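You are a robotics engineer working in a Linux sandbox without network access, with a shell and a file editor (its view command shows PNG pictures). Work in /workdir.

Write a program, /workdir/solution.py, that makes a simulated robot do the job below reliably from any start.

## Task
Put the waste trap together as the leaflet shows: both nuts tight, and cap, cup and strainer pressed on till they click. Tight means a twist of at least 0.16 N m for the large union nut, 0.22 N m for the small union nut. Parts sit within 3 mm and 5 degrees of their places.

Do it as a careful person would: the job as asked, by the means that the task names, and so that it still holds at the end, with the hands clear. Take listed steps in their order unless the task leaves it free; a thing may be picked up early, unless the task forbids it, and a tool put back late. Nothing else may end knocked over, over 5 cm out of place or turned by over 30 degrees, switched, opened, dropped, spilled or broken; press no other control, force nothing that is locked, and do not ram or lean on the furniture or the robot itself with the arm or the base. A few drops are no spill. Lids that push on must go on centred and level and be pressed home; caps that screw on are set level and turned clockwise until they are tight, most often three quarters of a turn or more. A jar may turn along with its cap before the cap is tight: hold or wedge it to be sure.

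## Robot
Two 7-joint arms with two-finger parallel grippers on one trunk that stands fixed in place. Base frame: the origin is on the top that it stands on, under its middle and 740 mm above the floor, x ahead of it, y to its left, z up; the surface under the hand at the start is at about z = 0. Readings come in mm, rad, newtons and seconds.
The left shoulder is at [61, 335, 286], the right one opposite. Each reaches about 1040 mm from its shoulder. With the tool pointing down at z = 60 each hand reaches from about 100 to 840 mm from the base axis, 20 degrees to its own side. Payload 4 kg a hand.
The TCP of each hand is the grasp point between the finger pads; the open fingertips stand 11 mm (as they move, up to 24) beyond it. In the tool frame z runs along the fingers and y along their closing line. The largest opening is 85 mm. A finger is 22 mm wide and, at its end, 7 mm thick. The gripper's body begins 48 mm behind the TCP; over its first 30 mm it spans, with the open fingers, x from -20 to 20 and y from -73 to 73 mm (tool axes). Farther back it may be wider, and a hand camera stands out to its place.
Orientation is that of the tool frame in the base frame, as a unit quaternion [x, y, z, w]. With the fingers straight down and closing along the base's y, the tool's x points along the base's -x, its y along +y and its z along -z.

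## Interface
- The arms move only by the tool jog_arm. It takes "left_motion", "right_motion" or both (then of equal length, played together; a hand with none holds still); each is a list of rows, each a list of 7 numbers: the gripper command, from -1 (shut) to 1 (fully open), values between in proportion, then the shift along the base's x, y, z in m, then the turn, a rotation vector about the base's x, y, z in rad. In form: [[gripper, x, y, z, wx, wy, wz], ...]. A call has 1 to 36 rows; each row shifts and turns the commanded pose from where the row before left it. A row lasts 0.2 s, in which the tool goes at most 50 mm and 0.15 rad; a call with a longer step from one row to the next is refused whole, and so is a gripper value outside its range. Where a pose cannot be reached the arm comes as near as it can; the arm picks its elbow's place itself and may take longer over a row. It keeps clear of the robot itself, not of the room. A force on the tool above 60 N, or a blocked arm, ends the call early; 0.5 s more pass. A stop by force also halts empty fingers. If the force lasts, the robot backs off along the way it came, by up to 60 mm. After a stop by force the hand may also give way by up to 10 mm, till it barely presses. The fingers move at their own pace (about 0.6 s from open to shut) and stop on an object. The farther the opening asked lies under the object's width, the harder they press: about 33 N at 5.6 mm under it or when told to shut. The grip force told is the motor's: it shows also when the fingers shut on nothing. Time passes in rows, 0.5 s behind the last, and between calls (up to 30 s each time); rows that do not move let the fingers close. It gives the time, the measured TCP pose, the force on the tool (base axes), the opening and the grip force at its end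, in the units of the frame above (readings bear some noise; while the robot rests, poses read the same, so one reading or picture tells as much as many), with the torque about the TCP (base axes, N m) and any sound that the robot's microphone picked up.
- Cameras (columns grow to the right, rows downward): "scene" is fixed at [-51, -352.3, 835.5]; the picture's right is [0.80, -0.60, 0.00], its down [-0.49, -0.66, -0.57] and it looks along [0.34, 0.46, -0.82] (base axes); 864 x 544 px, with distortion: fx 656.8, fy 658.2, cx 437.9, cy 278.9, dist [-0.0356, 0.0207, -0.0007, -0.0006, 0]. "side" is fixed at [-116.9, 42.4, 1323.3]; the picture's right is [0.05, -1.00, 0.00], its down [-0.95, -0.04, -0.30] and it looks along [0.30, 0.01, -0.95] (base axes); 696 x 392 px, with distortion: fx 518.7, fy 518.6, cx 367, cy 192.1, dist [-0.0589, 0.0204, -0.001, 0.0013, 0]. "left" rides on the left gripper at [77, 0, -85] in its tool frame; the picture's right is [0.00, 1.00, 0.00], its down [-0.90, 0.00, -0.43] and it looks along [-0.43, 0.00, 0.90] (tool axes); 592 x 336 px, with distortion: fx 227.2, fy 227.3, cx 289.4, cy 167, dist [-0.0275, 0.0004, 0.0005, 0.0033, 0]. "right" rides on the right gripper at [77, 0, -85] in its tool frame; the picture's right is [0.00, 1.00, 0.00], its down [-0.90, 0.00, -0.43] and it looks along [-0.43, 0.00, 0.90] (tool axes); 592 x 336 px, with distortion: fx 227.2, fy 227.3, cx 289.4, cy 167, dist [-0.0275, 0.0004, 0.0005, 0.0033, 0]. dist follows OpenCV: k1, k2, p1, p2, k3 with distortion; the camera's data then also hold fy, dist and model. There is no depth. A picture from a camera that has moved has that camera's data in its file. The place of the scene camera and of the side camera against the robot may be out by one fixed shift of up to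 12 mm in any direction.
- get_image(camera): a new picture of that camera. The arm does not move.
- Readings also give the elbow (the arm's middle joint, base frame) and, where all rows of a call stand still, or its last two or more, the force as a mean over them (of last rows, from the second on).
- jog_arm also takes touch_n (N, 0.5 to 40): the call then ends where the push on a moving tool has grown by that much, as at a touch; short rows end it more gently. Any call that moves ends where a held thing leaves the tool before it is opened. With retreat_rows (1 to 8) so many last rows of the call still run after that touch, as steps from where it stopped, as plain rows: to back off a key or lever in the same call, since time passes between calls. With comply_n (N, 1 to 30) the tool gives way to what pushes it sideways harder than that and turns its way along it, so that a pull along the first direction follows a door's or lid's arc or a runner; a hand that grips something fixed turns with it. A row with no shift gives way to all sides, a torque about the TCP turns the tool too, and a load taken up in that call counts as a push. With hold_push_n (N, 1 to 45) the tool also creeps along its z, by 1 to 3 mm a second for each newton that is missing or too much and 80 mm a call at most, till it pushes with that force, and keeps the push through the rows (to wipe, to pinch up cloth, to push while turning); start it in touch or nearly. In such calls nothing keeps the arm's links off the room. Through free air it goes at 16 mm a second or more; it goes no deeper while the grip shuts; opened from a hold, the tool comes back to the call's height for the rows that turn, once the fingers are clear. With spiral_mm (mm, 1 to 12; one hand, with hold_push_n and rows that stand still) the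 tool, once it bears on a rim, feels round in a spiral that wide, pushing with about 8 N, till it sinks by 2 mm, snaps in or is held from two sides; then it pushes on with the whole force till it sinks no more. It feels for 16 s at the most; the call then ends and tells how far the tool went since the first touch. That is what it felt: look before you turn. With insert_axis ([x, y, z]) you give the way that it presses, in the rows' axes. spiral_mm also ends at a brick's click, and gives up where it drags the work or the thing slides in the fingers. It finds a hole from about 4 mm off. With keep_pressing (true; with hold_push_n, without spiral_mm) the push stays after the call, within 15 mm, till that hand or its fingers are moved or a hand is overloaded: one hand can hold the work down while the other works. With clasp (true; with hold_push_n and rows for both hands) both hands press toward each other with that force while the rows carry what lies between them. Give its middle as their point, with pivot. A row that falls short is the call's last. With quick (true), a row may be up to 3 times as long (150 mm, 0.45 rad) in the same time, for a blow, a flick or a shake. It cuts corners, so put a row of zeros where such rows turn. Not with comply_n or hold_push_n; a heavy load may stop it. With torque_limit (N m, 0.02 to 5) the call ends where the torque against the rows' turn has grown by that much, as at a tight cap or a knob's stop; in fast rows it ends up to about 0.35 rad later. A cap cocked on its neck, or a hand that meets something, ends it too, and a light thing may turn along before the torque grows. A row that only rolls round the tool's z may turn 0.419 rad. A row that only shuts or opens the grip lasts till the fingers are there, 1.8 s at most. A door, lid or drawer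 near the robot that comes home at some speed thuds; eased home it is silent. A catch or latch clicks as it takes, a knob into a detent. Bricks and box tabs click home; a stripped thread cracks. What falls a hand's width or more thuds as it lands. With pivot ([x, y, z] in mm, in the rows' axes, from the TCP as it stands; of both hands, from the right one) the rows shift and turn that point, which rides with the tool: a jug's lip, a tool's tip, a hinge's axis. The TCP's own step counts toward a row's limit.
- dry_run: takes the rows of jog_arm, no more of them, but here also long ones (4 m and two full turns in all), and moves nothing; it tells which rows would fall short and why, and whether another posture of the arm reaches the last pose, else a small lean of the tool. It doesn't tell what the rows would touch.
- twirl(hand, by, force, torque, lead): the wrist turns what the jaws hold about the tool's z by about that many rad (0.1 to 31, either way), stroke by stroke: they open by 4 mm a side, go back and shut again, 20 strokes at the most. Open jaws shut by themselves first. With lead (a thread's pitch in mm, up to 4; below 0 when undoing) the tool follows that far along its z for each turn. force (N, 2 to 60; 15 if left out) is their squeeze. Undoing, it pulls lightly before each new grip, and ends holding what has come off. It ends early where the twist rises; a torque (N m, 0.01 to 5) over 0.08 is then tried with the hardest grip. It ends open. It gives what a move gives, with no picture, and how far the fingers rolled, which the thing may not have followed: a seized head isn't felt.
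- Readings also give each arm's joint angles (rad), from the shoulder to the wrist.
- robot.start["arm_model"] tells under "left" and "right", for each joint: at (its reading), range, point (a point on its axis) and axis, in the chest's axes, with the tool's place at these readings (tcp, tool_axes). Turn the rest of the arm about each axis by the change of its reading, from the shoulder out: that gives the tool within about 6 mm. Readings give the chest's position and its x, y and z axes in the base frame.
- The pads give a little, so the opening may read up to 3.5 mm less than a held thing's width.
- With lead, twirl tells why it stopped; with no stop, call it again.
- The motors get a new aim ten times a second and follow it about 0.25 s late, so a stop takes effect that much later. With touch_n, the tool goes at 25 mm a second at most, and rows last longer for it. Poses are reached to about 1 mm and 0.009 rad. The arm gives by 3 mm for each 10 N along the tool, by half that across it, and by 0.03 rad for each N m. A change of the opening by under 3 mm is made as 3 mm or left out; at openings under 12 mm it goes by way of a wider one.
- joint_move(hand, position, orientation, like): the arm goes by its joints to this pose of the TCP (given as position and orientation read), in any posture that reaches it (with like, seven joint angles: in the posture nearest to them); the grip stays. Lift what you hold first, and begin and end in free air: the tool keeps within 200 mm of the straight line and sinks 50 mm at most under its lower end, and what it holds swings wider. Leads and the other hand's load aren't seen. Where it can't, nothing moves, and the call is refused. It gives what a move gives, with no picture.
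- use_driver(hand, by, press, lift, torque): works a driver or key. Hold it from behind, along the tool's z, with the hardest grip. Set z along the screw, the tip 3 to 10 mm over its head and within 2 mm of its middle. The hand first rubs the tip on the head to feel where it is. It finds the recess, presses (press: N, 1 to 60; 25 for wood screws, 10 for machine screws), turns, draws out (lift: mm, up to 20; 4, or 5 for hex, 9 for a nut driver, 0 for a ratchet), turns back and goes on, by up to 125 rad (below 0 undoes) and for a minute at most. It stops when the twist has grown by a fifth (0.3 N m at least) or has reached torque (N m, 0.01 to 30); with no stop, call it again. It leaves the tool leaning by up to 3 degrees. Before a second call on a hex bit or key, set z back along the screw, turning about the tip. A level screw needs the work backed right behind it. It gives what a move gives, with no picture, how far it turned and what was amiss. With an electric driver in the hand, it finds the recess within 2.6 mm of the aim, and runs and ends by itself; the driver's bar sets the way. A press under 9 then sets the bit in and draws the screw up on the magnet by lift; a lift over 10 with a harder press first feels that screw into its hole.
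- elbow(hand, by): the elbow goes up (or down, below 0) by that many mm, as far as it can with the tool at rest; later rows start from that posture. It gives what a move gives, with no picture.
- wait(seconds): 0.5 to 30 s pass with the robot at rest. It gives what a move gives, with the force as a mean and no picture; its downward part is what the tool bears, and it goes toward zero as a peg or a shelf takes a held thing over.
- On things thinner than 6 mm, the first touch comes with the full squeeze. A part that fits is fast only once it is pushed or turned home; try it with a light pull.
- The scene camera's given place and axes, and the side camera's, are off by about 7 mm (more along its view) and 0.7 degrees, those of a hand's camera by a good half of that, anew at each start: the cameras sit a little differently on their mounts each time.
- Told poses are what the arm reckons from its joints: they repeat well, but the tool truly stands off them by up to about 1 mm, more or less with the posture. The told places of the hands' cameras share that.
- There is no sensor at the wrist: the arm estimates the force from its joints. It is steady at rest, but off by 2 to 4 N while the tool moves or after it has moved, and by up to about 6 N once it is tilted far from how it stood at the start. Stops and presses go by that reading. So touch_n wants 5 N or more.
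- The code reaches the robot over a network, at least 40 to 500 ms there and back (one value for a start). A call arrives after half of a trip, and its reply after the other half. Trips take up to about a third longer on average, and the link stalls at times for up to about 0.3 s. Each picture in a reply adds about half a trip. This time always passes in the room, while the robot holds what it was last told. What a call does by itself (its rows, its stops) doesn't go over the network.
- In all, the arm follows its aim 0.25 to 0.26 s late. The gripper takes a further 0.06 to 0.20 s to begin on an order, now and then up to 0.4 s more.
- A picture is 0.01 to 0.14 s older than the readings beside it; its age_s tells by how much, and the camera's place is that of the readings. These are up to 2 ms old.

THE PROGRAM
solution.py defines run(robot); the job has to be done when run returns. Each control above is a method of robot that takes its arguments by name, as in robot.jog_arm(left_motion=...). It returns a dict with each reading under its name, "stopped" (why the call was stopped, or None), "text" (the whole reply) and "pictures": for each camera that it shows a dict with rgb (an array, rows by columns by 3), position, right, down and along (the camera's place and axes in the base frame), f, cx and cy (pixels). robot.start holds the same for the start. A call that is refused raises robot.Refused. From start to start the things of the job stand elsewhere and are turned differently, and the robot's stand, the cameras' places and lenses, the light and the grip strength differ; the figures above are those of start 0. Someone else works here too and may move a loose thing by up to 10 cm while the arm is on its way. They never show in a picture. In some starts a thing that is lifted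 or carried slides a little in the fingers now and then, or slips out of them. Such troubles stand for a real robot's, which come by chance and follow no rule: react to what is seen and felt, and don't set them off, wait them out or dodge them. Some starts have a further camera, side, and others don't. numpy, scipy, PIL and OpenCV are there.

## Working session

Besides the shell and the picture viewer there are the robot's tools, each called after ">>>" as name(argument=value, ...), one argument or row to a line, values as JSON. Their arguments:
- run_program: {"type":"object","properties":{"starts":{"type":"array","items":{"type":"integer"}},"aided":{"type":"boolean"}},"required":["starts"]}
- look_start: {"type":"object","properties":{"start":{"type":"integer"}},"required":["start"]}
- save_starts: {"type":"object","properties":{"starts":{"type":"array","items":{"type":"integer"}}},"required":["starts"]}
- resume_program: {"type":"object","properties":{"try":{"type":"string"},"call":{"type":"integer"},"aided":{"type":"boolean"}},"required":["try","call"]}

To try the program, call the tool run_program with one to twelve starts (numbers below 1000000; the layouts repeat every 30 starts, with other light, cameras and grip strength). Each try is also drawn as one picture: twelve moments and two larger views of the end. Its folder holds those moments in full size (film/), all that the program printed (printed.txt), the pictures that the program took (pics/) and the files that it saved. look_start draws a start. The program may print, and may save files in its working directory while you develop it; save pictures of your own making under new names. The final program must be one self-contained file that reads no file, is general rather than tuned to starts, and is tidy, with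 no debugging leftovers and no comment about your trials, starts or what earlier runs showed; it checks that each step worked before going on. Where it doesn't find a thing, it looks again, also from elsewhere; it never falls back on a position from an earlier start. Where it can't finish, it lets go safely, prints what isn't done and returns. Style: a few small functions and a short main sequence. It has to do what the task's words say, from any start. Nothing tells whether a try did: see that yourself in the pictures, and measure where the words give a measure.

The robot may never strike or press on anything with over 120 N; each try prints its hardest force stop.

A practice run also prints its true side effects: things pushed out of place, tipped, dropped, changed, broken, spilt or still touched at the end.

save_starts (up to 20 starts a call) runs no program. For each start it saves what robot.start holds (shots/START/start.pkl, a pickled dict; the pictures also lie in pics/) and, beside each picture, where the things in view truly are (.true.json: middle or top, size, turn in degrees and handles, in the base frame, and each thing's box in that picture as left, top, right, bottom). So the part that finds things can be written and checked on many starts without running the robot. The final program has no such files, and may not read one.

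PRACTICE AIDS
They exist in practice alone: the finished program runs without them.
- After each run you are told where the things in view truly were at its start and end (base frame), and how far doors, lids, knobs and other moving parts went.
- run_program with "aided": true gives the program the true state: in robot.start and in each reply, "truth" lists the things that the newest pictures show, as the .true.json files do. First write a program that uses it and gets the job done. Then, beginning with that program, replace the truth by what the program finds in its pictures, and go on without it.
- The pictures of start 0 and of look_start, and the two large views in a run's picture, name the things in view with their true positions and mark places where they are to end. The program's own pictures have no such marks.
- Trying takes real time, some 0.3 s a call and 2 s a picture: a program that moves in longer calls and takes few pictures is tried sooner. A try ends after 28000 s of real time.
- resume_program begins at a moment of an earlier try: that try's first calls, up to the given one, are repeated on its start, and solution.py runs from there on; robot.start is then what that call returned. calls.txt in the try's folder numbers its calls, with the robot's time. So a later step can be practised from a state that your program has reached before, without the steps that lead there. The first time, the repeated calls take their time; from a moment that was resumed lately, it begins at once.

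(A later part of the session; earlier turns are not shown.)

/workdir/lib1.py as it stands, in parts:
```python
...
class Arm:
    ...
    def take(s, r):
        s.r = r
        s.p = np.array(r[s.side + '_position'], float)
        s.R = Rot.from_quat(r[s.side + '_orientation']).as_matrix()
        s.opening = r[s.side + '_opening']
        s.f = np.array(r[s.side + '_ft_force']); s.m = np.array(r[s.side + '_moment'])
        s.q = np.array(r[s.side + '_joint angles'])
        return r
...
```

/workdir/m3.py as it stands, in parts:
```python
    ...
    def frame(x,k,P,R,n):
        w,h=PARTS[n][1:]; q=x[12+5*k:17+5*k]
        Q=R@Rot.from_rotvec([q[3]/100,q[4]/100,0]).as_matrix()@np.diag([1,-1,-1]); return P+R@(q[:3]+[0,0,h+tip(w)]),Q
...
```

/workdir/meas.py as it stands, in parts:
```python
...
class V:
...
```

```bash
nproc; ls /workdir/runs
```

```text
2
003_start0
004_start0
005_start0
006_start0
007_start30
008_start30
009_start30
010_start30
011_start30
012_start30
013_start30
014_start30
015_start30
016_start30
017_start30
018_start30
019_start30
020_start30
021_start30
022_start30
023_start11
023_start12
023_start17
023_start8
```

```bash
cd /workdir; python3 - <<'EOF'
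import pickle,cv2,numpy as np
o=pickle.load(open('runs/023_start11/out.pkl','rb'))
ims=[x['pic']['rgb'][:,:,::-1] for x in o]
sel=[0,1,2,3,4,5,6,7,8,11,14,16]
cv2.imwrite('v/a.png',np.vstack([np.hstack([ims[j] for j in sel[i:i+3]]) for i in range(0,12,3)]))
EOF
```

```text
(no output)
```

View /workdir/v/a.png

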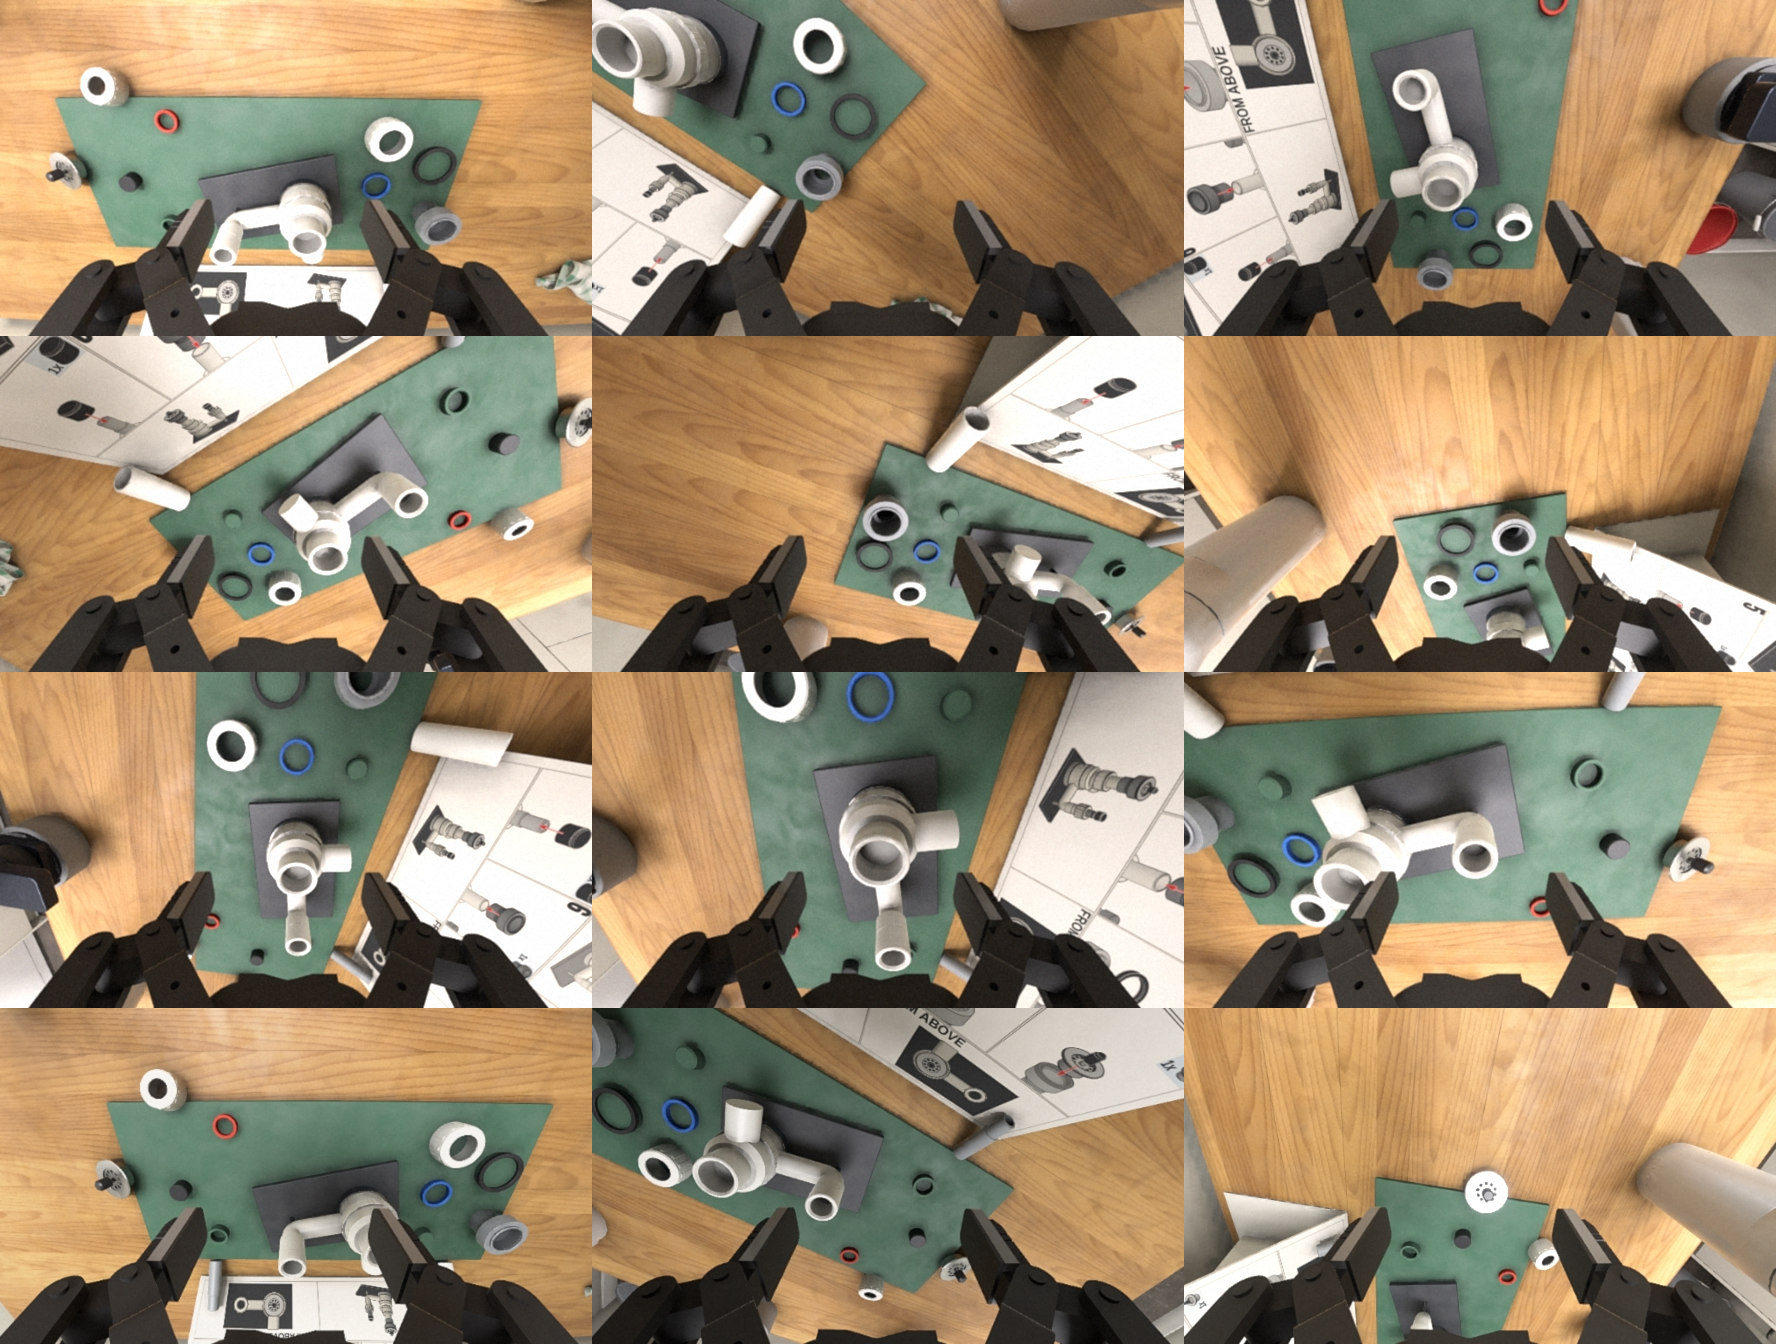

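```bash
cd /workdir; cat > col.py <<'EOF'
from meas import *
import glob,json
W=900
can=np.full((W,W*2,3),255,np.uint8)
cols=dict(board=(0,160,0),wood=(0,140,255),white=(200,200,0),grey=(128,128,128),black=(0,0,0),blue=(255,0,0),red=(0,0,255),plate=(200,0,200))
for s in range(30):
    d=pickle.load(open(f'shots/{s}/start.pkl','rb')); T=json.load(open('truth0.json'))[str(s)]
    for side in ('left','right'):
        v=V(d['pictures'][side]); img=cv2.GaussianBlur(v.rgb.astype(np.float32),(0,0),0.8)+2
        top=img[:200].reshape(-1,3)
        ch=np.log(top[:,[0,2]]/top[:,1:2]); lum=top.mean(1)
        g=(ch[:,0]<-0.2)&(ch[:,1]<-0.05); w=(ch[:,0]>0.12)&(ch[:,1]<-0.25)
        a=(~g)&(~w)&(lum>150)&(top.max(1)<250)
        f=lambda m:(np.round(np.median(ch[m],0),2),int(np.median(lum[m])),round(m.mean(),2)) if m.sum()>50 else None
        noise=np.median(np.abs(v.rgb[:200].astype(float)-cv2.medianBlur(v.rgb,3)[:200]))
        if s%2==0: print(s,side[0],'green',*(f(g) or ()),'wood',*(f(w) or ()),'white',*(f(a) or ()))
        for c,l in zip(ch[::40],lum[::40]):
            cv2.circle(can,(int(W/2+c[0]*400),int(W/2-c[1]*400)),0,[int(x) for x in (l,l,0)],-1)
cv2.line(can,(0,W//2),(W,W//2),(0,0,255));cv2.line(can,(W//2,0),(W//2,W),(0,0,255))
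cv2.imwrite('v/a.png',can[:,:W])
EOF
python3 col.py
```

```text
0 l green [-0.28 -0.2 ] 99 0.21 wood [ 0.24 -0.5 ] 126 0.51 white [ 0.   -0.09] 211 0.15
0 r green [-0.31 -0.19] 74 0.17 wood [ 0.23 -0.47] 118 0.43 white [-0.   -0.07] 169 0.12
2 l green [-0.23 -0.23] 99 0.23 wood [ 0.3  -0.56] 118 0.49 white [ 0.03 -0.12] 200 0.1
2 r green [-0.22 -0.25] 82 0.14 wood [ 0.31 -0.5 ] 123 0.44 white [ 0.06 -0.11] 181 0.07
4 l green [-0.24 -0.27] 88 0.18 wood [ 0.29 -0.58] 107 0.54 white [ 0.04 -0.15] 185 0.15
4 r green [-0.25 -0.28] 95 0.19 wood [ 0.28 -0.53] 166 0.47 white [ 0.05 -0.16] 191 0.15
6 l green [-0.22 -0.23] 100 0.1 wood [ 0.32 -0.55] 108 0.53 white [ 0.06 -0.11] 205 0.14
6 r green [-0.24 -0.21] 98 0.19 wood [ 0.28 -0.49] 145 0.5 white [ 0.05 -0.09] 196 0.15
8 l green [-0.22 -0.23] 113 0.16 wood [ 0.31 -0.54] 135 0.52 white [ 0.06 -0.11] 198 0.08
8 r green [-0.25 -0.22] 104 0.23 wood [ 0.26 -0.48] 157 0.43 white [ 0.04 -0.1 ] 196 0.16
10 l green [-0.27 -0.2 ] 101 0.18 wood [ 0.26 -0.52] 119 0.47 white [ 0.01 -0.09] 210 0.22
10 r green [-0.27 -0.22] 116 0.24 wood [ 0.24 -0.46] 169 0.41 white [ 0.02 -0.11] 186 0.11
12 l green [-0.22 -0.22] 78 0.04 wood [ 0.32 -0.55] 90 0.46 white [ 0.05 -0.1 ] 183 0.3
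12 r green [-0.22 -0.24] 94 0.12 wood [ 0.31 -0.51] 137 0.44 white [ 0.08 -0.11] 192 0.19
14 l green [-0.29 -0.19] 91 0.27 wood [ 0.25 -0.51] 108 0.47 white [-0.   -0.07] 198 0.1
14 r green [-0.29 -0.26] 94 0.19 wood [ 0.23 -0.53] 141 0.45 white [ 0.01 -0.14] 190 0.2
16 l green [-0.26 -0.19] 85 0.24 wood [ 0.28 -0.51] 103 0.47 white [ 0.02 -0.08] 186 0.12
16 r green [-0.29 -0.22] 93 0.11 wood [ 0.25 -0.47] 148 0.43 white [ 0.03 -0.1 ] 186 0.19
18 l green [-0.22 -0.23] 116 0.11 wood [ 0.31 -0.54] 136 0.53 white [ 0.05 -0.1 ] 186 0.1
18 r green [-0.23 -0.26] 117 0.14 wood [ 0.28 -0.49] 176 0.44 white [ 0.06 -0.13] 204 0.13
20 l green [-0.23 -0.25] 86 0.2 wood [ 0.32 -0.57] 103 0.47 white [ 0.04 -0.11] 184 0.07
20 r green [-0.22 -0.27] 89 0.08 wood [ 0.32 -0.53] 141 0.46 white [ 0.09 -0.13] 191 0.14
22 l green [-0.22 -0.28] 93 0.16 wood [ 0.31 -0.6 ] 115 0.53 white [ 0.05 -0.15] 198 0.11
22 r green [-0.24 -0.29] 103 0.19 wood [ 0.28 -0.54] 149 0.45 white [ 0.05 -0.16] 179 0.12
24 l green [-0.25 -0.21] 131 0.24 wood [ 0.27 -0.52] 150 0.52 white [ 0.  -0.1] 178 0.09
24 r green [-0.23 -0.26] 100 0.2 wood [ 0.29 -0.53] 146 0.48 white [ 0.06 -0.13] 190 0.18
26 l green [-0.22 -0.25] 79 0.07 wood [ 0.34 -0.58] 92 0.48 white [ 0.06 -0.13] 181 0.22
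26 r green [-0.25 -0.24] 98 0.22 wood [ 0.26 -0.51] 143 0.43 white [ 0.03 -0.11] 198 0.18
28 l green [-0.27 -0.15] 132 0.24 wood [ 0.25 -0.46] 147 0.56 white [ 0.   -0.07] 179 0.08
28 r green [-0.24 -0.23] 100 0.2 wood [ 0.28 -0.49] 149 0.43 white [ 0.05 -0.11] 184 0.15
```

```bash
mkdir -p /workdir/src; cd /workdir; cat > src/a_geometry.py <<'EOF'
"""Assembles the waste trap with two arms, guided by the hand cameras.

Lengths are in mm, angles in rad and forces in N, in the robot's base frame.
"""
import cv2
import numpy as np
from scipy import ndimage
from scipy.spatial.transform import Rotation

X, Y, Z = np.eye(3)
RANDOM = np.random.default_rng(0)


# ---------------------------------------------------------------- geometry

def turn(vector):
    return Rotation.from_rotvec(vector).as_matrix()


def norm(vectors):
    return np.linalg.norm(vectors, axis=-1)


def unit(vectors):
    return vectors / np.maximum(norm(vectors), 1e-9)[..., None]


def wrap(angle):
    return (angle + np.pi) % (2 * np.pi) - np.pi


def angle_between(a, b):
    return np.arctan2(norm(np.cross(a, b)), a @ b)


def swing(a, b):
    """The rotation vector that takes direction a to direction b the shortest way."""
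    return unit(np.cross(a, b) + 1e-7 * X) * angle_between(a, b)


def lattice(*axes):
    return np.stack(np.meshgrid(*axes, indexing='ij'), -1).reshape(-1, len(axes))


def lookup(image, column, row, border=cv2.BORDER_REPLICATE):
    """The image's values at any array of fractional pixel positions."""
    count, width = column.size, 1024
    maps = np.zeros((2, (count // width + 1) * width), np.float32)
    maps[0, :count], maps[1, :count] = column.ravel(), row.ravel()
    values = cv2.remap(image, *maps.reshape(2, -1, width), cv2.INTER_LINEAR, borderMode=border)
    return values.reshape(-1, *image.shape[2:])[:count].reshape(column.shape + image.shape[2:])


class Round:
    """A solid of revolution about z, from its closed (radius, height) profile."""
    CELL, MARGIN = 0.25, 10

    def __init__(self, profile):
        self.profile = np.array(profile, float)
        self.profile[:, 1] -= self.profile[:, 1].max() / 2
        self.radius, self.half = self.profile.max(0)
        self.reach = np.hypot(self.radius, self.half)
        self.limit = np.array([self.radius, self.half]) + self.MARGIN
        heights = np.arange(-self.limit[1], self.limit[1] + 0.1, self.CELL)
        cells = lattice(heights, np.arange(0, self.limit[0] + 0.1, self.CELL))[:, ::-1]
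        gap, inside = np.full(len(cells), 1e3), np.zeros(len(cells), bool)
        for a, b in zip(self.profile, np.roll(self.profile, -1, 0)):
            share = np.clip((cells - a) @ (b - a) / ((b - a) @ (b - a)), 0, 1)
            if a[0] or b[0]:
                gap = np.minimum(gap, norm(cells - a - share[:, None] * (b - a)))
            if a[1] != b[1]:
                crossing = a[0] + (cells[:, 1] - a[1]) * (b[0] - a[0]) / (b[1] - a[1])
                inside ^= ((a[1] > cells[:, 1]) != (b[1] > cells[:, 1])) & (crossing > cells[:, 0])
        self.table = np.where(inside, -gap, gap).reshape(len(heights), -1).astype(np.float32)

    def distance(self, points):
        r, z = np.hypot(points[..., 0], points[..., 1]), points[..., 2]
        beyond = np.hypot(np.maximum(r - self.limit[0], 0), np.maximum(abs(z) - self.limit[1], 0))
        return lookup(self.table, r / self.CELL, (z + self.limit[1]) / self.CELL) + beyond

    def outline(self, eye):
        """Points and tangents of the rims and of the silhouette seen from the eye."""
        points, tangents = [], []
        range_, bearing = np.hypot(*eye[:2]), np.arctan2(eye[1], eye[0])
        for (r, z), (r2, z2) in zip(self.profile, np.roll(self.profile, -1, 0)):
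            if r > 0:
                angles = np.linspace(0, 2 * np.pi, int(2 * r) + 6, endpoint=False)
                radial = np.c_[np.cos(angles), np.sin(angles), 0 * angles]
                points.append(r * radial + z * Z)
                tangents.append(radial[:, [1, 0, 2]] * [-1, 1, 0])
            cosine = (r + (r2 - r) * (eye[2] - z) / (z2 - z)) / range_ if abs(z2 - z) > 2.5 else 2
            for angle in (bearing + np.arccos(cosine) * np.array([-1, 1]) if abs(cosine) < 1 else ()):
                radial = np.array([np.cos(angle), np.sin(angle), 0])
                line, steps = line_points(r * radial + z * Z, r2 * radial + z2 * Z, 2.5)
                points.append(line)
                tangents.append(steps)
        return np.vstack(points), np.vstack(tangents)


def line_points(a, b, spacing):
    count = max(1, int(norm(b - a) / spacing))
    return a + (np.arange(count)[:, None] + 0.5) / count * (b - a), np.tile(unit(b - a), (count, 1))


class Box:
    def __init__(self, *size):
        self.half = np.array(size) / 2
        self.reach = norm(self.half)
        self.corners = lattice([-1, 1], [-1, 1], [-1, 1]) * self.half

    def distance(self, points):
        excess = abs(points) - self.half
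        return norm(np.maximum(excess, 0)) + np.minimum(excess.max(-1), 0)

    def outline(self, eye):
        lines = [line_points(self.corners[i], self.corners[i | bit], 6)
                 for i in range(8) for bit in (1, 2, 4) if not i & bit]
        return [np.vstack(column) for column in zip(*lines)]


class Body:
    """Solids, each with its offset and rotation, placed together in the room."""

    def __init__(self, solids, centre=(0, 0, 0), rotation=np.eye(3), seen=None):
        self.solids, self.centre, self.rotation = solids, np.array(centre, float), rotation
        self.seen = seen or len(solids)

    @property
    def axis(self):
        return self.rotation[:, 2]

    def at(self, centre, rotation):
        return Body(self.solids, centre, rotation, self.seen)

    def moved(self, shift, rotation_vector=(0, 0, 0)):
        return self.at(self.centre + shift, turn(rotation_vector) @ self.rotation)

    def point(self, local):
        return self.centre + np.asarray(local, float) @ self.rotation.T

    def placed(self):
        return [(shape, self.point(offset), self.rotation @ axes) for shape, offset, axes in self.solids]

    def distance(self, points):
        return np.min([shape.distance((points - centre) @ axes) for shape, centre, axes in self.placed()], 0)

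    def outline(self, eye):
        """The outline of the solids whose edges are worth matching in a picture."""
        pieces = [(*shape.outline((eye - centre) @ axes), centre, axes)
                  for shape, centre, axes in self.placed()[:self.seen]]
        return (np.vstack([points @ axes.T + centre for points, _, centre, axes in pieces]),
                np.vstack([tangents @ axes.T for _, tangents, _, axes in pieces]))


def solid(shape, offset=(0, 0, 0), rotation_vector=(0, 0, 0)):
    return shape, np.array(offset, float), turn(rotation_vector)


def rod(radius, length):
    return Round([(0, 0), (radius, 0), (radius, length), (0, length)])


def tube(inner, outer, length):
    return Round([(inner, 0), (outer, 0), (outer, length), (inner, length)])


def hidden(eye, points, bodies):
    """Which points the bodies hide from the eye."""
    rays, lengths = unit(eye - points), norm(eye - points)
    result = np.zeros(len(points), bool)
    for shape, centre, axes in (each for body in bodies for each in body.placed()):
        middle = ((centre - points) * rays).sum(1)
        chord = shape.reach ** 2 - norm(centre - points) ** 2 + middle ** 2
        half = np.sqrt(np.maximum(chord, 0))
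        near, far = np.maximum(middle - half, 0), np.minimum(middle + half, lengths)
        i = np.flatnonzero((far > near) & ~result)
        steps = near[i, None] + (far - near)[i, None] * np.linspace(0, 1, 48) ** 1.5
        samples = points[i, None] + steps[..., None] * rays[i, None]
        result[i] = shape.distance((samples - centre) @ axes).min(1, initial=1) < -0.2
    return result
EOF
cat > src/b_things.py <<'EOF'


# ---------------------------------------------------------------- the things of the job

BOARD_TOP, SOCKET_TOP = 8, 113
LEAN = np.radians(63)
BOARD = Body([solid(Box(260, 560, 8), (0, 0, 4))])
LEAFLET = Body([solid(Box(297, 420, 2), 148.5 * np.array([np.cos(LEAN), 0, np.sin(LEAN)]), -LEAN * Y)])
TRAP = Body([
    solid(tube(16.5, 21, 25), (0, 0, 100.5)),
    solid(tube(11, 15.5, 25), (100, 0, 100.5)),
    solid(Box(200, 120, 10), (47, 0, 13)),
    solid(Round([(0, 0), (33, 0), (33, 62), (21, 70), (0, 70)]), (0, 0, 53)),
    solid(rod(13, 100), (50, 0, 70), np.pi / 2 * Y),
    solid(rod(14, 30), (100, 0, 73)),
    solid(rod(16, 62), (0, 31, 65), np.pi / 2 * X)], seen=3)


def fingertip(opening):
    """How far the fingertips stand beyond the TCP."""
    return np.sqrt(57.15 ** 2 - (opening / 2 - 5.3) ** 2) - 32.4


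def gripper(opening):
    """The hand in its tool frame: two pads, the links behind them, the body and the camera."""
    def link(a, b, width, thickness):
        (y, z), (dy, dz) = np.add(a, b) / 2, np.subtract(b, a)
        return [solid(Box(width, thickness, np.hypot(dy, dz)), (0, side * y, z), -side * np.arctan2(dy, dz) * X)
                for side in (1, -1)]

    face, tip = opening / 2, fingertip(opening)
    knuckle = np.array([face + 7.5, tip - 44.5])
    driver = np.array([30.6, -83.5]) + (knuckle - [13.2, -77.5]) @ [[0.30, 0.46], [0.46, -0.30]] * [1, -1] * [1, -1]
    return Body(link((face + 3.6, tip - 37.5), (face + 3.6, tip), 22, 7.2)
                + link((face + 11, tip - 46), (face + 9, tip - 18), 24, 12)
                + link((13.2, -77.5), knuckle + unit(knuckle - [13.2, -77.5]) * 5, 39, 12)
                + link(knuckle, knuckle + [22, -8], 28, 14)
                + link(driver, knuckle + [18, -6.5], 28, 12)
                + link((30.6, -83.5), driver, 28, 14)
                + [solid(Box(44, 60, 40), (0, 0, -83)), solid(Box(90, 84, 100), (-10, 0, -133)),
                   solid(Box(36, 28, 31), (80, 0, -104)), solid(Box(60, 94, 30), (55, 0, -153))])


PROFILES = dict(
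    hose=[(6, 0), (10.5, 0), (10.5, 56), (9, 57), (9, 78), (6, 78)],
    pipe=[(14, 0), (16, 0), (16, 85), (14, 85)],
    red=[(11, 0), (15, 0), (15, 9), (11, 9)],
    blue=[(16.5, 0), (20.5, 0), (20.5, 9), (16.5, 9)],
    lnut=[(21.5, 0), (25.7, 0), (25.7, 27), (16.7, 27), (16.7, 23), (21.5, 23)],
    snut=[(16, 0), (20.3, 0), (20.3, 27), (11.2, 27), (11.2, 23), (16, 23)],
    cap=[(9.4, 0), (13, 0), (13, 18), (0, 18), (0, 15), (9.4, 15)],
    cup=[(16.3, 0), (19.6, 0), (19.6, 18), (29, 28), (29, 45), (22, 45), (22, 48), (20, 48), (20, 28), (14, 22), (14, 18), (16.3, 18)],
    gasket=[(22.5, 0), (29, 0), (29, 5), (22.5, 5)],
    strainer=[(17, 0), (18.5, 0), (18.5, 16), (30, 16), (30, 18), (4, 18), (4, 22), (7.4, 22), (7.4, 38), (0, 38), (0, 16), (17, 16)])
EOF
cat > src/c_vision.py <<'EOF'


# ---------------------------------------------------------------- seeing

def ramp(values, low, high):
    return np.clip((values - low) / (high - low), 0, 1)


class View:
    """An undistorted picture of a hand camera, with the hand as it stood."""

    def __init__(self, picture, mount, hand):
        self.mount, self.hand = mount, hand
        self.lens = np.array([[picture['f'], 0, picture['cx']], [0, picture.get('fy', picture['f']), picture['cy']], [0, 0, 1]])
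        self.told_eye = np.array(picture['position'], float)
        self.told_axes = Rotation.from_matrix(np.array([picture[k] for k in ('right', 'down', 'along')]).T).as_matrix()
        self.size = picture['rgb'].shape[1::-1]
        maps = cv2.initUndistortRectifyMap(self.lens, np.array(picture.get('dist', [0.0] * 5)), None, self.lens, self.size, cv2.CV_32F)
        self.rgb = cv2.remap(picture['rgb'], *maps, cv2.INTER_CUBIC, borderMode=cv2.BORDER_REPLICATE)
        self.smooth = cv2.GaussianBlur(self.rgb.astype(np.float32), (0, 0), 0.7)

    @property
    def eye(self):
        return self.told_eye + self.told_axes @ self.mount[:3]

    @property
    def axes(self):
        return self.told_axes @ turn(self.mount[3:])

    def project(self, points):
        rays = (points - self.eye) @ (self.axes @ self.lens.T)
        return rays[..., :2] / np.maximum(rays[..., 2:], 1e-3)

    def shows(self, points, bodies):
        pixels = self.project(points)
        result = ((pixels > 4) & (pixels < np.subtract(self.size, 5))).all(1)
        result[result] = ~hidden(self.eye, points[result], [self.hand, *bodies])
        return result

    def colour(self, name):
        """How surely each pixel is of that colour, from 0 to 1."""
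        logs = np.log(self.smooth + 8)
        red, blue = logs[..., 0] - logs[..., 1] - 0.04, logs[..., 2] - logs[..., 1] + 0.10
        green = ramp(-red - 0.3 * blue, 0.09, 0.19) * ramp(blue, 0.2, 0.1)
        shades = dict(green=green, blue=ramp(blue - red, 0.35, 0.7), red=ramp(red + 0.5 * blue, 0.3, 0.6))
        if name in shades:
            return shades[name]
        return np.clip(1 - sum(shades.values()) - ramp(0.53 * red - 0.85 * blue, 0.17, 0.3), 0, 1)

    def open_pixels(self):
        """1 where the picture shows the room, 0 where it shows the hand."""
        mask = np.ones(self.size[::-1], np.float32)
        for box, centre, axes in self.hand.placed()[:-3]:
            pixels = np.clip(self.project(box.corners @ axes.T + centre), -3000, 3000)
            cv2.fillConvexPoly(mask, cv2.convexHull(pixels.astype(np.int32)), 0)
        return cv2.erode(mask, np.ones((13, 13)))
EOF
cat > dev.py <<'EOF'
import pickle, glob, json, sys, time
SRC=''.join(open(f).read() for f in sorted(glob.glob('/workdir/src/*.py')))
exec(compile(SRC,'SRC','exec'))
np.set_printoptions(precision=2,suppress=True,linewidth=160)
FULL=dict(trap='bottle trap',pipe='tail pipe',hose='hose tail',blue='large sealing ring',red='small sealing ring',gasket='sink gasket',lnut='large union nut',snut='small union nut',cap='blanking cap',cup='waste cup',strainer='sink strainer',board='green work board',leaflet='waste trap leaflet')
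def load(run):
    o=pickle.load(open(f'/workdir/runs/{run}/out.pkl','rb')); mounts={'left':np.zeros(6),'right':np.zeros(6)}; T={}; views=[]
    for x in o:
        v=View(x['pic'],mounts[x['side']],gripper(x['w']).at(x['P'],x['R'])); v.side=x['side']; v.tag=x['tag']; views.append(v); T.update(x['truth'])
    return views,{k:T[f] for k,f in FULL.items() if f in T},mounts
def draw(v,bodies,box=None,z=3,occ=(),col=(255,0,255),centre=None,size=60,show=True):
    if centre is not None:
        u=v.project(np.array(centre,float)); box=(int(np.clip(u[0],-500,1500)-size),int(np.clip(u[1],-500,1500)-size),2*size,2*size)
    if box is None: box=(0,0,*v.size)
    im=cv2.warpAffine(v.rgb[:,:,::-1].copy(),np.array([[z,0,-box[0]*z],[0,z,-box[1]*z]],float),(int(box[2]*z),int(box[3]*z)),flags=cv2.INTER_CUBIC)
    for b in bodies:
        P,_=Body(b.solids,b.centre,b.rotation).outline(v.eye)
        if show: P=P[v.shows(P,[*bodies,*occ])]
        for p in np.clip((v.project(P)-box[:2])*z,-1e4,1e4): cv2.circle(im,(int(p[0]*8),int(p[1]*8)),7,col,-1,cv2.LINE_AA,3)
    return im
def sheet(ims,cols,name='a'):
    ims=list(ims)
    while len(ims)%cols: ims.append(ims[0]*0)
    cv2.imwrite(f'/workdir/v/{name}.png',np.vstack([np.hstack(ims[i:i+cols]) for i in range(0,len(ims),cols)]))
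def true_trap(T):
    t=T['trap']; a=np.radians(t['yaw']); R=turn(a*Z)
    return TRAP.at(np.array([*t['centre'][:2],0])+R@[-47,-1,0],R)
EOF
python3 - <<'EOF'
from dev import *
views,T,m=load('023_start11')
ims=[]
for i in (1,4,8,14):
    v=views[i]; c=np.dstack([v.colour('neutral')+v.colour('blue'),v.colour('neutral')+v.colour('green')*0.4,v.colour('neutral')+v.colour('red')]).clip(0,1)*(0.5+0.5*v.open_pixels()[...,None])
    ims+=[draw(v,[true_trap(T)],z=1.4),cv2.resize((c*255).astype(np.uint8),(828,470))]
sheet(ims,2)
EOF
```

```text
(no output)
```

View /workdir/v/a.png

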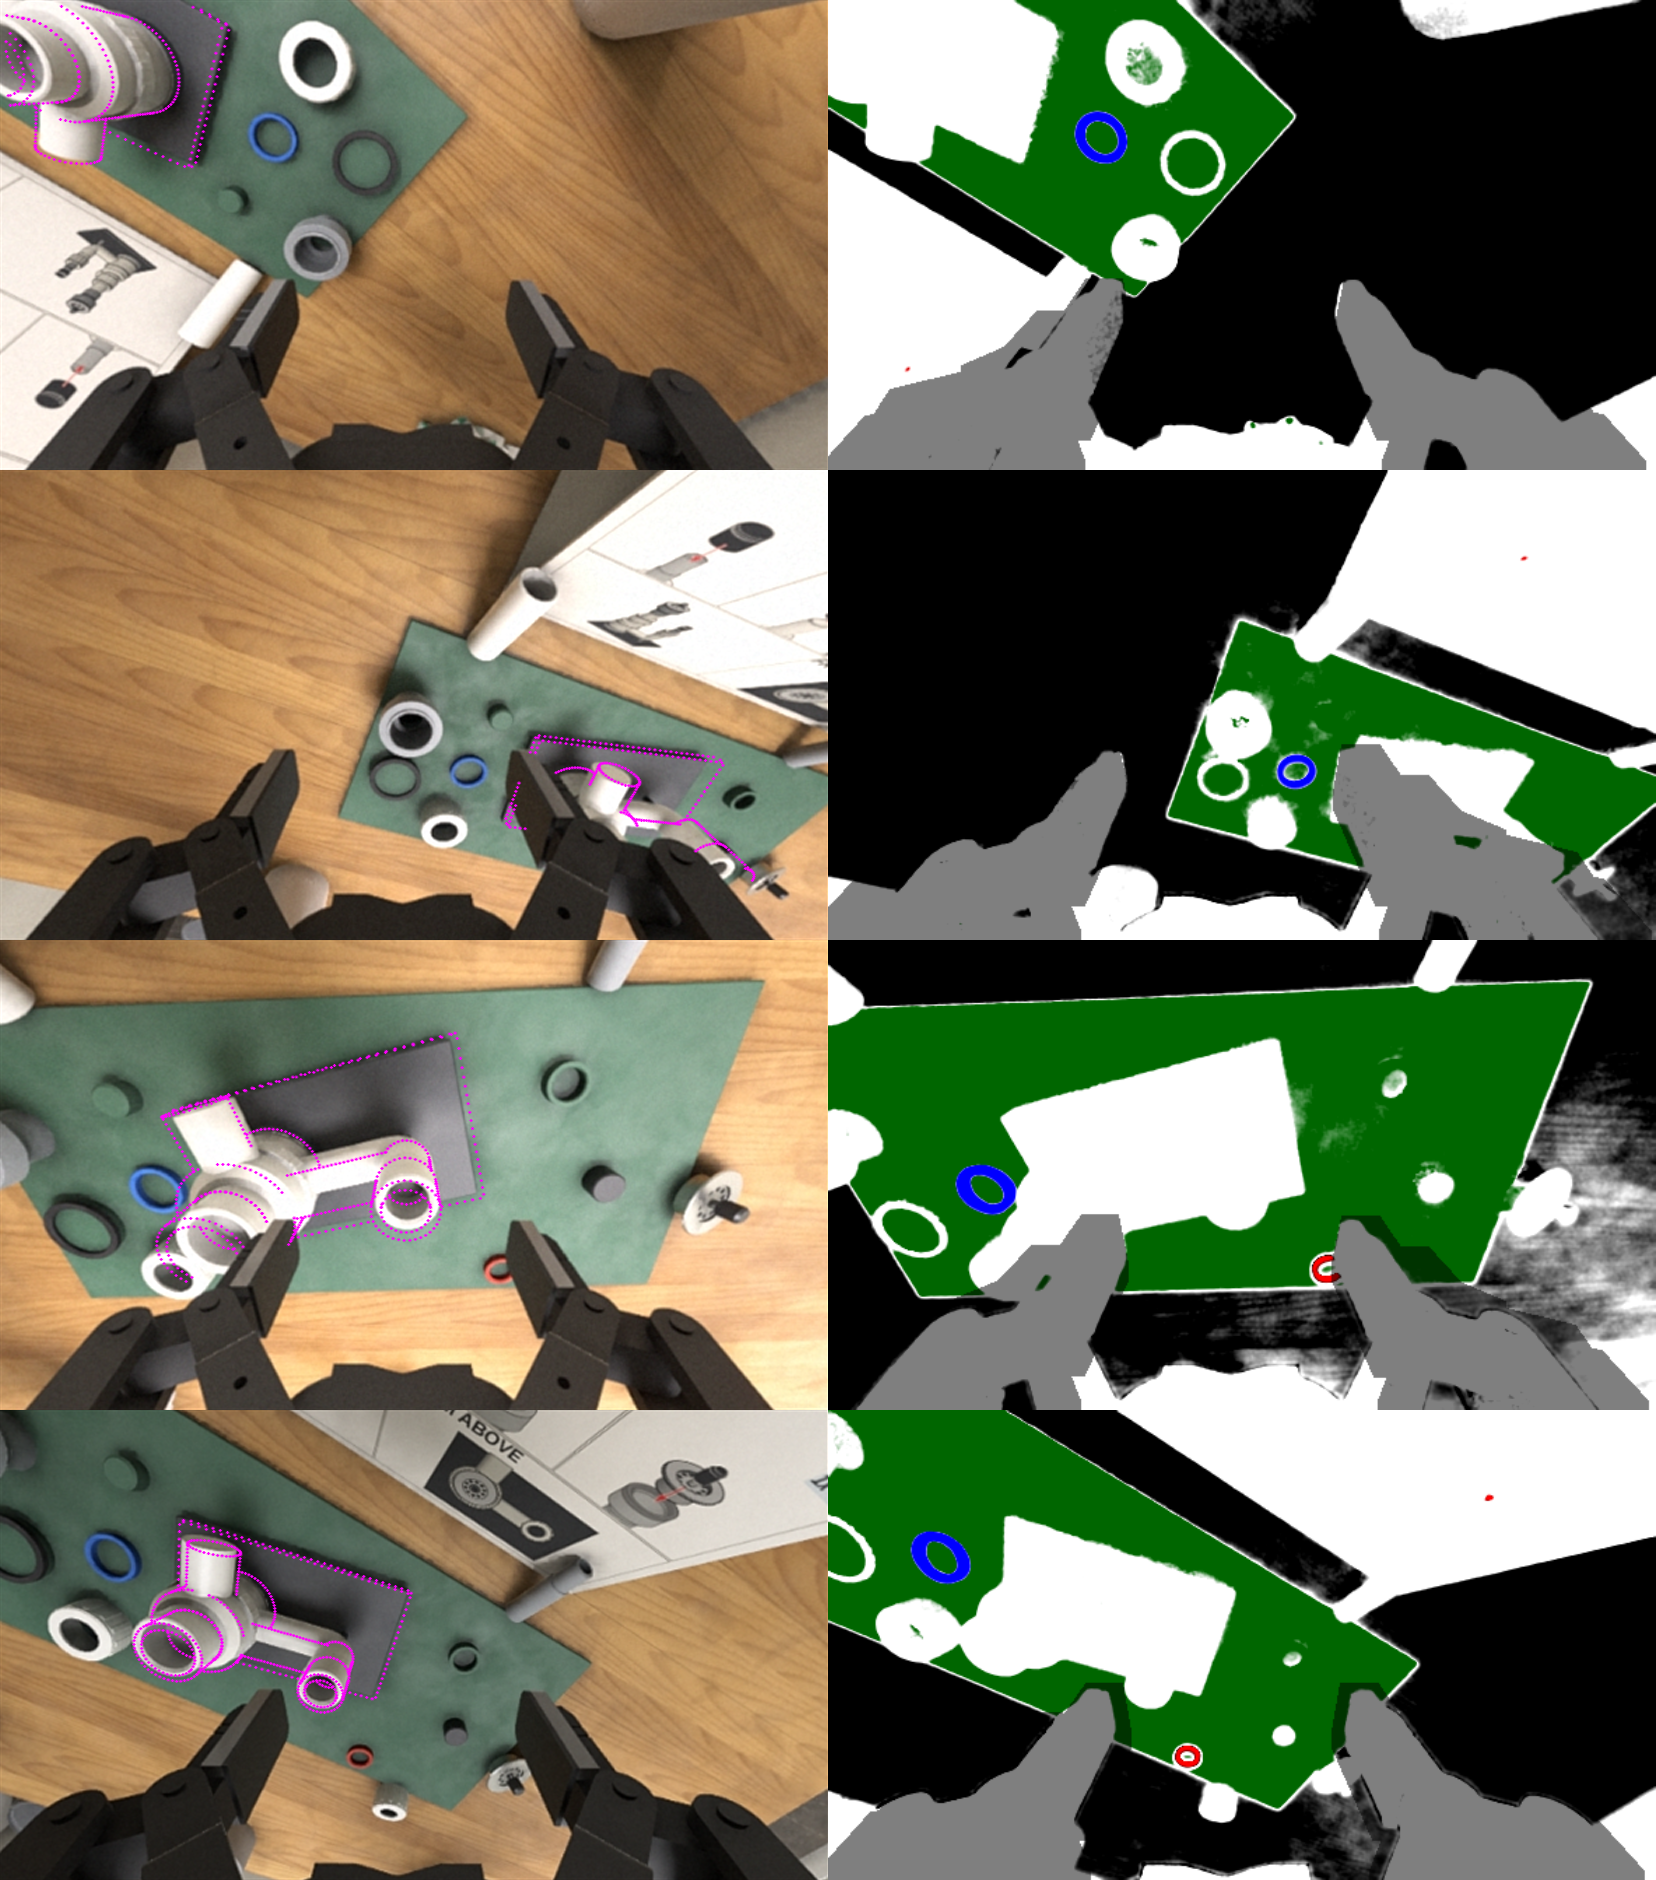

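```bash
cd /workdir; python3 - <<'EOF'
import re
s=open('src/b_things.py').read()
s=s.replace("""    driver = np.array([30.6, -83.5]) + (knuckle - [13.2, -77.5]) @ [[0.30, 0.46], [0.46, -0.30]] * [1, -1] * [1, -1]
""","""    crank = np.arctan2(knuckle[1] + 77.5, knuckle[0] - 13.2) - 0.99
    driver = (30.6 + 31.7 * np.cos(crank), -83.5 + 31.7 * np.sin(crank))
""")
open('src/b_things.py','w').write(s)
s=open('src/c_vision.py').read()
a=s.index("        green = ramp("); b=s.index("    def open_pixels")
s=s[:a]+"""        if name == 'green':
            return ramp(-red - 0.3 * blue, 0.09, 0.19) * ramp(blue, 0.2, 0.1)
        if name == 'blue':
            return ramp(blue - red, 0.45, 0.9)
        if name == 'red':
            return ramp(red + 0.5 * blue, 0.3, 0.6)
        return ramp(0.47 * red + 0.88 * blue, -0.17, -0.09) * ramp(abs(red), 0.25, 0.13)

"""+s[b:]
s=s.replace("self.hand.placed()[:-3]","self.hand.placed()[:-2]")
s+='''

def volume(views, colour, low, high, cell):
    """For each cell of a box, the share of the views that show the colour where the cell lies."""
    shape = np.ceil((np.subtract(high, low)) / cell).astype(int)
    votes = np.zeros((shape[2], shape[1], shape[0], 2), np.float32)
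    for view in views:
        usable = view.open_pixels()
        layers = np.dstack([view.colour(colour) * usable, usable]).astype(np.float32)
        camera = view.lens @ view.axes.T
        for k in range(shape[2]):
            plane = camera @ np.c_[cell * X, cell * Y, low + k * cell * Z - view.eye]
            ahead = plane[2, 0] * np.arange(shape[0]) + plane[2, 1] * np.arange(shape[1])[:, None] + plane[2, 2] > 20
            votes[k] += ahead[..., None] * cv2.warpPerspective(
                layers, plane, tuple(shape[:2]), flags=cv2.INTER_LINEAR | cv2.WARP_INVERSE_MAP)
    return (votes[..., 0] / (votes[..., 1] + 0.4)).T


def evolve(score, spread, rounds=8, count=500):
    """Random search round zero that narrows down on the offsets that score best."""
    mean, shape = np.zeros(len(spread)), np.diag(spread)
    for stage in np.linspace(1, 0, rounds):
        trials = mean + RANDOM.standard_normal((count, len(spread))) @ shape.T
        trials[0] = mean
        elite = trials[np.argsort(-score(trials, stage))[:count // 10]]
        shape = np.linalg.cholesky(0.8 * np.cov(elite.T) + 0.15 * shape @ shape.T)
        mean = elite.mean(0)
    return mean


class Edges:
    """The picture edges across a body's outline, and how twists of the body or of the camera shift that outline."""
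    STEP = 0.5

    def __init__(self, views, body, others, twists, with_mount, reach):
        self.offsets = np.arange(-reach, reach + 0.1, self.STEP)
        slopes, gradients = zip(*[self.measure(view, body, others, twists, with_mount) for view in views])
        self.slopes, gradient = np.vstack(slopes), np.vstack(gradients)
        before, here, after = np.roll(gradient, 1, 1), gradient, np.roll(gradient, -1, 1)
        self.strength = (here >= after) & (here > before) & (abs(self.offsets) < reach)
        self.strength = self.strength * here ** 2 / (here ** 2 + 9 ** 2)
        self.places = self.offsets + np.clip((before - after) / np.minimum(before - 2 * here + after, -1e-3), -1, 1) * self.STEP / 2

    def measure(self, view, body, others, twists, with_mount):
        points, tangents = body.outline(view.eye)
        shown = view.shows(points, [body, *others])
        points, tangents = points[shown], tangents[shown]
        pixels = view.project(points)
        normals = unit(view.project(points + 0.1 * tangents) - pixels)[:, ::-1] * [1, -1]
        flows = [twist[:3] + np.cross(twist[3:], points - body.centre) for twist in twists]
        if with_mount:
            flows += [-axis + 0 * points for axis in view.told_axes.T]
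            flows += [-np.cross(axis, points - view.eye) for axis in view.axes.T]
        slopes = [((view.project(points + 1e-4 * flow) - pixels) * normals).sum(1) * 1e4 for flow in flows]
        across = pixels[:, None] + np.r_[self.offsets[0] - self.STEP, self.offsets, self.offsets[-1] + self.STEP][:, None] * normals[:, None]
        colours = lookup(view.smooth, across[..., 0], across[..., 1])
        return np.array(slopes).T, norm(colours[:, 2:] - colours[:, :-2])

    def scores(self, trials, stage):
        blur = (0.7 + 1.3 * stage) / self.STEP
        keep = slice(None, None, len(self.slopes) // 1200 + 1)
        table = ndimage.gaussian_filter1d(self.strength[keep], blur, axis=1, mode='constant')
        columns = (trials @ self.slopes[keep].T - self.offsets[0]) / self.STEP
        return lookup(table, columns, np.broadcast_to(np.arange(len(table)), columns.shape), cv2.BORDER_CONSTANT).mean(1) * blur * 2.5

    def nearest(self, step, width=0.8):
        """For each outline point, the edge that the step puts it near and how well that edge suits."""
        suit = self.strength * np.exp(-0.5 * ((self.places - (self.slopes @ step)[:, None]) / width) ** 2)
        best = np.arange(len(suit)), suit.argmax(1)
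        return self.places[best], suit[best]


def twists_of(body, free):
    """Unit shifts and turns: along and about the level for things that stand, in all but the roll for parts."""
    if not free:
        return np.eye(6)[[0, 1, 5]]
    return np.vstack([np.eye(6)[:3], np.c_[np.zeros((2, 3)), body.rotation.T[:2]]])


def refine(views, body, twists, spread, others=(), mount=None, search=True):
    """Fits the body's outline to the views' edges. Returns the body and the share of its outline that lies on edges."""
    spread, total = np.array(spread, float), np.zeros(len(spread))
    for reach in ([14, 5, 3] if search else [3, 3]):
        edges = Edges(views, body, others, twists, mount is not None, reach)
        if len(edges.slopes) < 15:
            return body, 0
        step = np.zeros(len(spread))
        if reach > 3:
            step = evolve(lambda trials, stage: edges.scores(trials, stage) - 0.002 * norm((total + trials) / spread) ** 2,
                          spread * (1 if reach > 5 else 0.3))
        for _ in range(6):
            places, weights = edges.nearest(step)
            weighted = edges.slopes.T * weights
            step = np.linalg.solve(weighted @ edges.slopes + np.diag(spread ** -2), weighted @ places - total / spread ** 2)
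        total += step
        twist = step[:len(twists)] @ twists
        body = body.moved(twist[:3], twist[3:])
        if mount is not None:
            mount += step[len(twists):]
    return body, edges.nearest(step, 0.6)[1].mean()
'''
open('src/c_vision.py','w').write(s)
EOF
cat > t1.py <<'EOF'
from dev import *
for run in sys.argv[1:]:
    views,T,m=load(run); t0=true_trap(T)
    for side in m:
        vs=[v for v in views if v.side==side]; t=time.time()
        tr=t0.moved([3,-3,0],0.03*Z)
        tr,q=refine(vs,tr,twists_of(tr,False),[4,4,0.04,3,3,3,.01,.01,.01],mount=m[side])
        print(run,side,tr.centre,t0.centre,np.degrees(np.arctan2(tr.rotation[1,0],tr.rotation[0,0])).round(2),m[side]*[1,1,1,57,57,57],round(q,3),round(time.time()-t,1))
        tr,q=refine(vs,tr,twists_of(tr,False),[4,4,0.04,3,3,3,.01,.01,.01],mount=m[side])
        print(run,side,tr.centre,t0.centre,np.degrees(np.arctan2(tr.rotation[1,0],tr.rotation[0,0])).round(2),m[side]*[1,1,1,57,57,57],round(q,3),round(time.time()-t,1))
sheet([draw(views[i],[tr],centre=tr.point([47,0,70]),size=100,z=2.5) for i in (18,19,20,21,13,14)],3)
EOF
python3 t1.py 023_start8 023_start12 023_start17 023_start11
```

```text
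023_start8 left [343.88  70.45   0.  ] [346.77  70.26   0.  ] 172.49 [-2.92  5.06 -1.91  0.16 -0.03  0.49] 0.449 0.4
023_start8 left [343.81  69.82   0.  ] [346.77  70.26   0.  ] 172.0 [-2.57  6.62 -2.82  0.52 -0.12  0.84] 0.511 0.7
023_start8 right [344.45  70.54   0.  ] [346.77  70.26   0.  ] 172.67 [-4.07 -1.91 -4.27 -0.14 -0.05  0.32] 0 0.3
023_start8 right [344.45  70.54   0.  ] [346.77  70.26   0.  ] 172.67 [-4.07 -1.91 -4.27 -0.14 -0.05  0.32] 0 0.4
023_start12 left [204.97  15.7    0.  ] [203.82  16.79   0.  ] -12.21 [-0.17  1.69  0.7   0.33  0.65 -0.4 ] 0.456 0.4
023_start12 left [204.98  15.7    0.  ] [203.82  16.79   0.  ] -12.21 [-0.17  1.73  0.71  0.34  0.66 -0.4 ] 0.457 0.7
023_start12 right [205.61  16.53   0.  ] [203.82  16.79   0.  ] -12.58 [ 2.29 -2.83  4.85  0.6   0.24  0.44] 0.478 0.3
023_start12 right [205.62  16.54   0.  ] [203.82  16.79   0.  ] -12.59 [ 2.29 -2.85  4.87  0.59  0.24  0.45] 0.476 0.7
023_start17 left [338.28 -21.71   0.  ] [339.18 -20.02   0.  ] -88.54 [ 1.3  -2.16 -8.52  0.16 -0.04 -0.22] 0 0.2
023_start17 left [338.28 -21.71   0.  ] [339.18 -20.02   0.  ] -88.54 [ 1.3  -2.16 -8.52  0.16 -0.04 -0.22] 0 0.3
023_start17 right [339.53 -21.3    0.  ] [339.18 -20.02   0.  ] -89.31 [1.31 0.27 4.29 0.34 0.19 0.19] 0.467 0.4
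023_start17 right [339.52 -21.3    0.  ] [339.18 -20.02   0.  ] -89.31 [1.33 0.27 4.29 0.34 0.18 0.19] 0.467 0.8
023_start11 left [360.06  82.14   0.  ] [358.25  83.77   0.  ] -77.97 [ 0.21  0.62 -6.91 -0.61  0.5  -0.24] 0 0.2
023_start11 left [360.06  82.14   0.  ] [358.25  83.77   0.  ] -77.97 [ 0.21  0.62 -6.91 -0.61  0.5  -0.24] 0 0.3
023_start11 right [357.91  81.56   0.  ] [358.25  83.77   0.  ] -78.0 [ 0.62  5.16  1.67  0.28  0.22 -0.27] 0.45 0.4
023_start11 right [357.69  81.57   0.  ] [358.25  83.77   0.  ] -77.85 [ 1.47  4.98  1.84  0.23 -0.09 -0.53] 0.45 0.8
```

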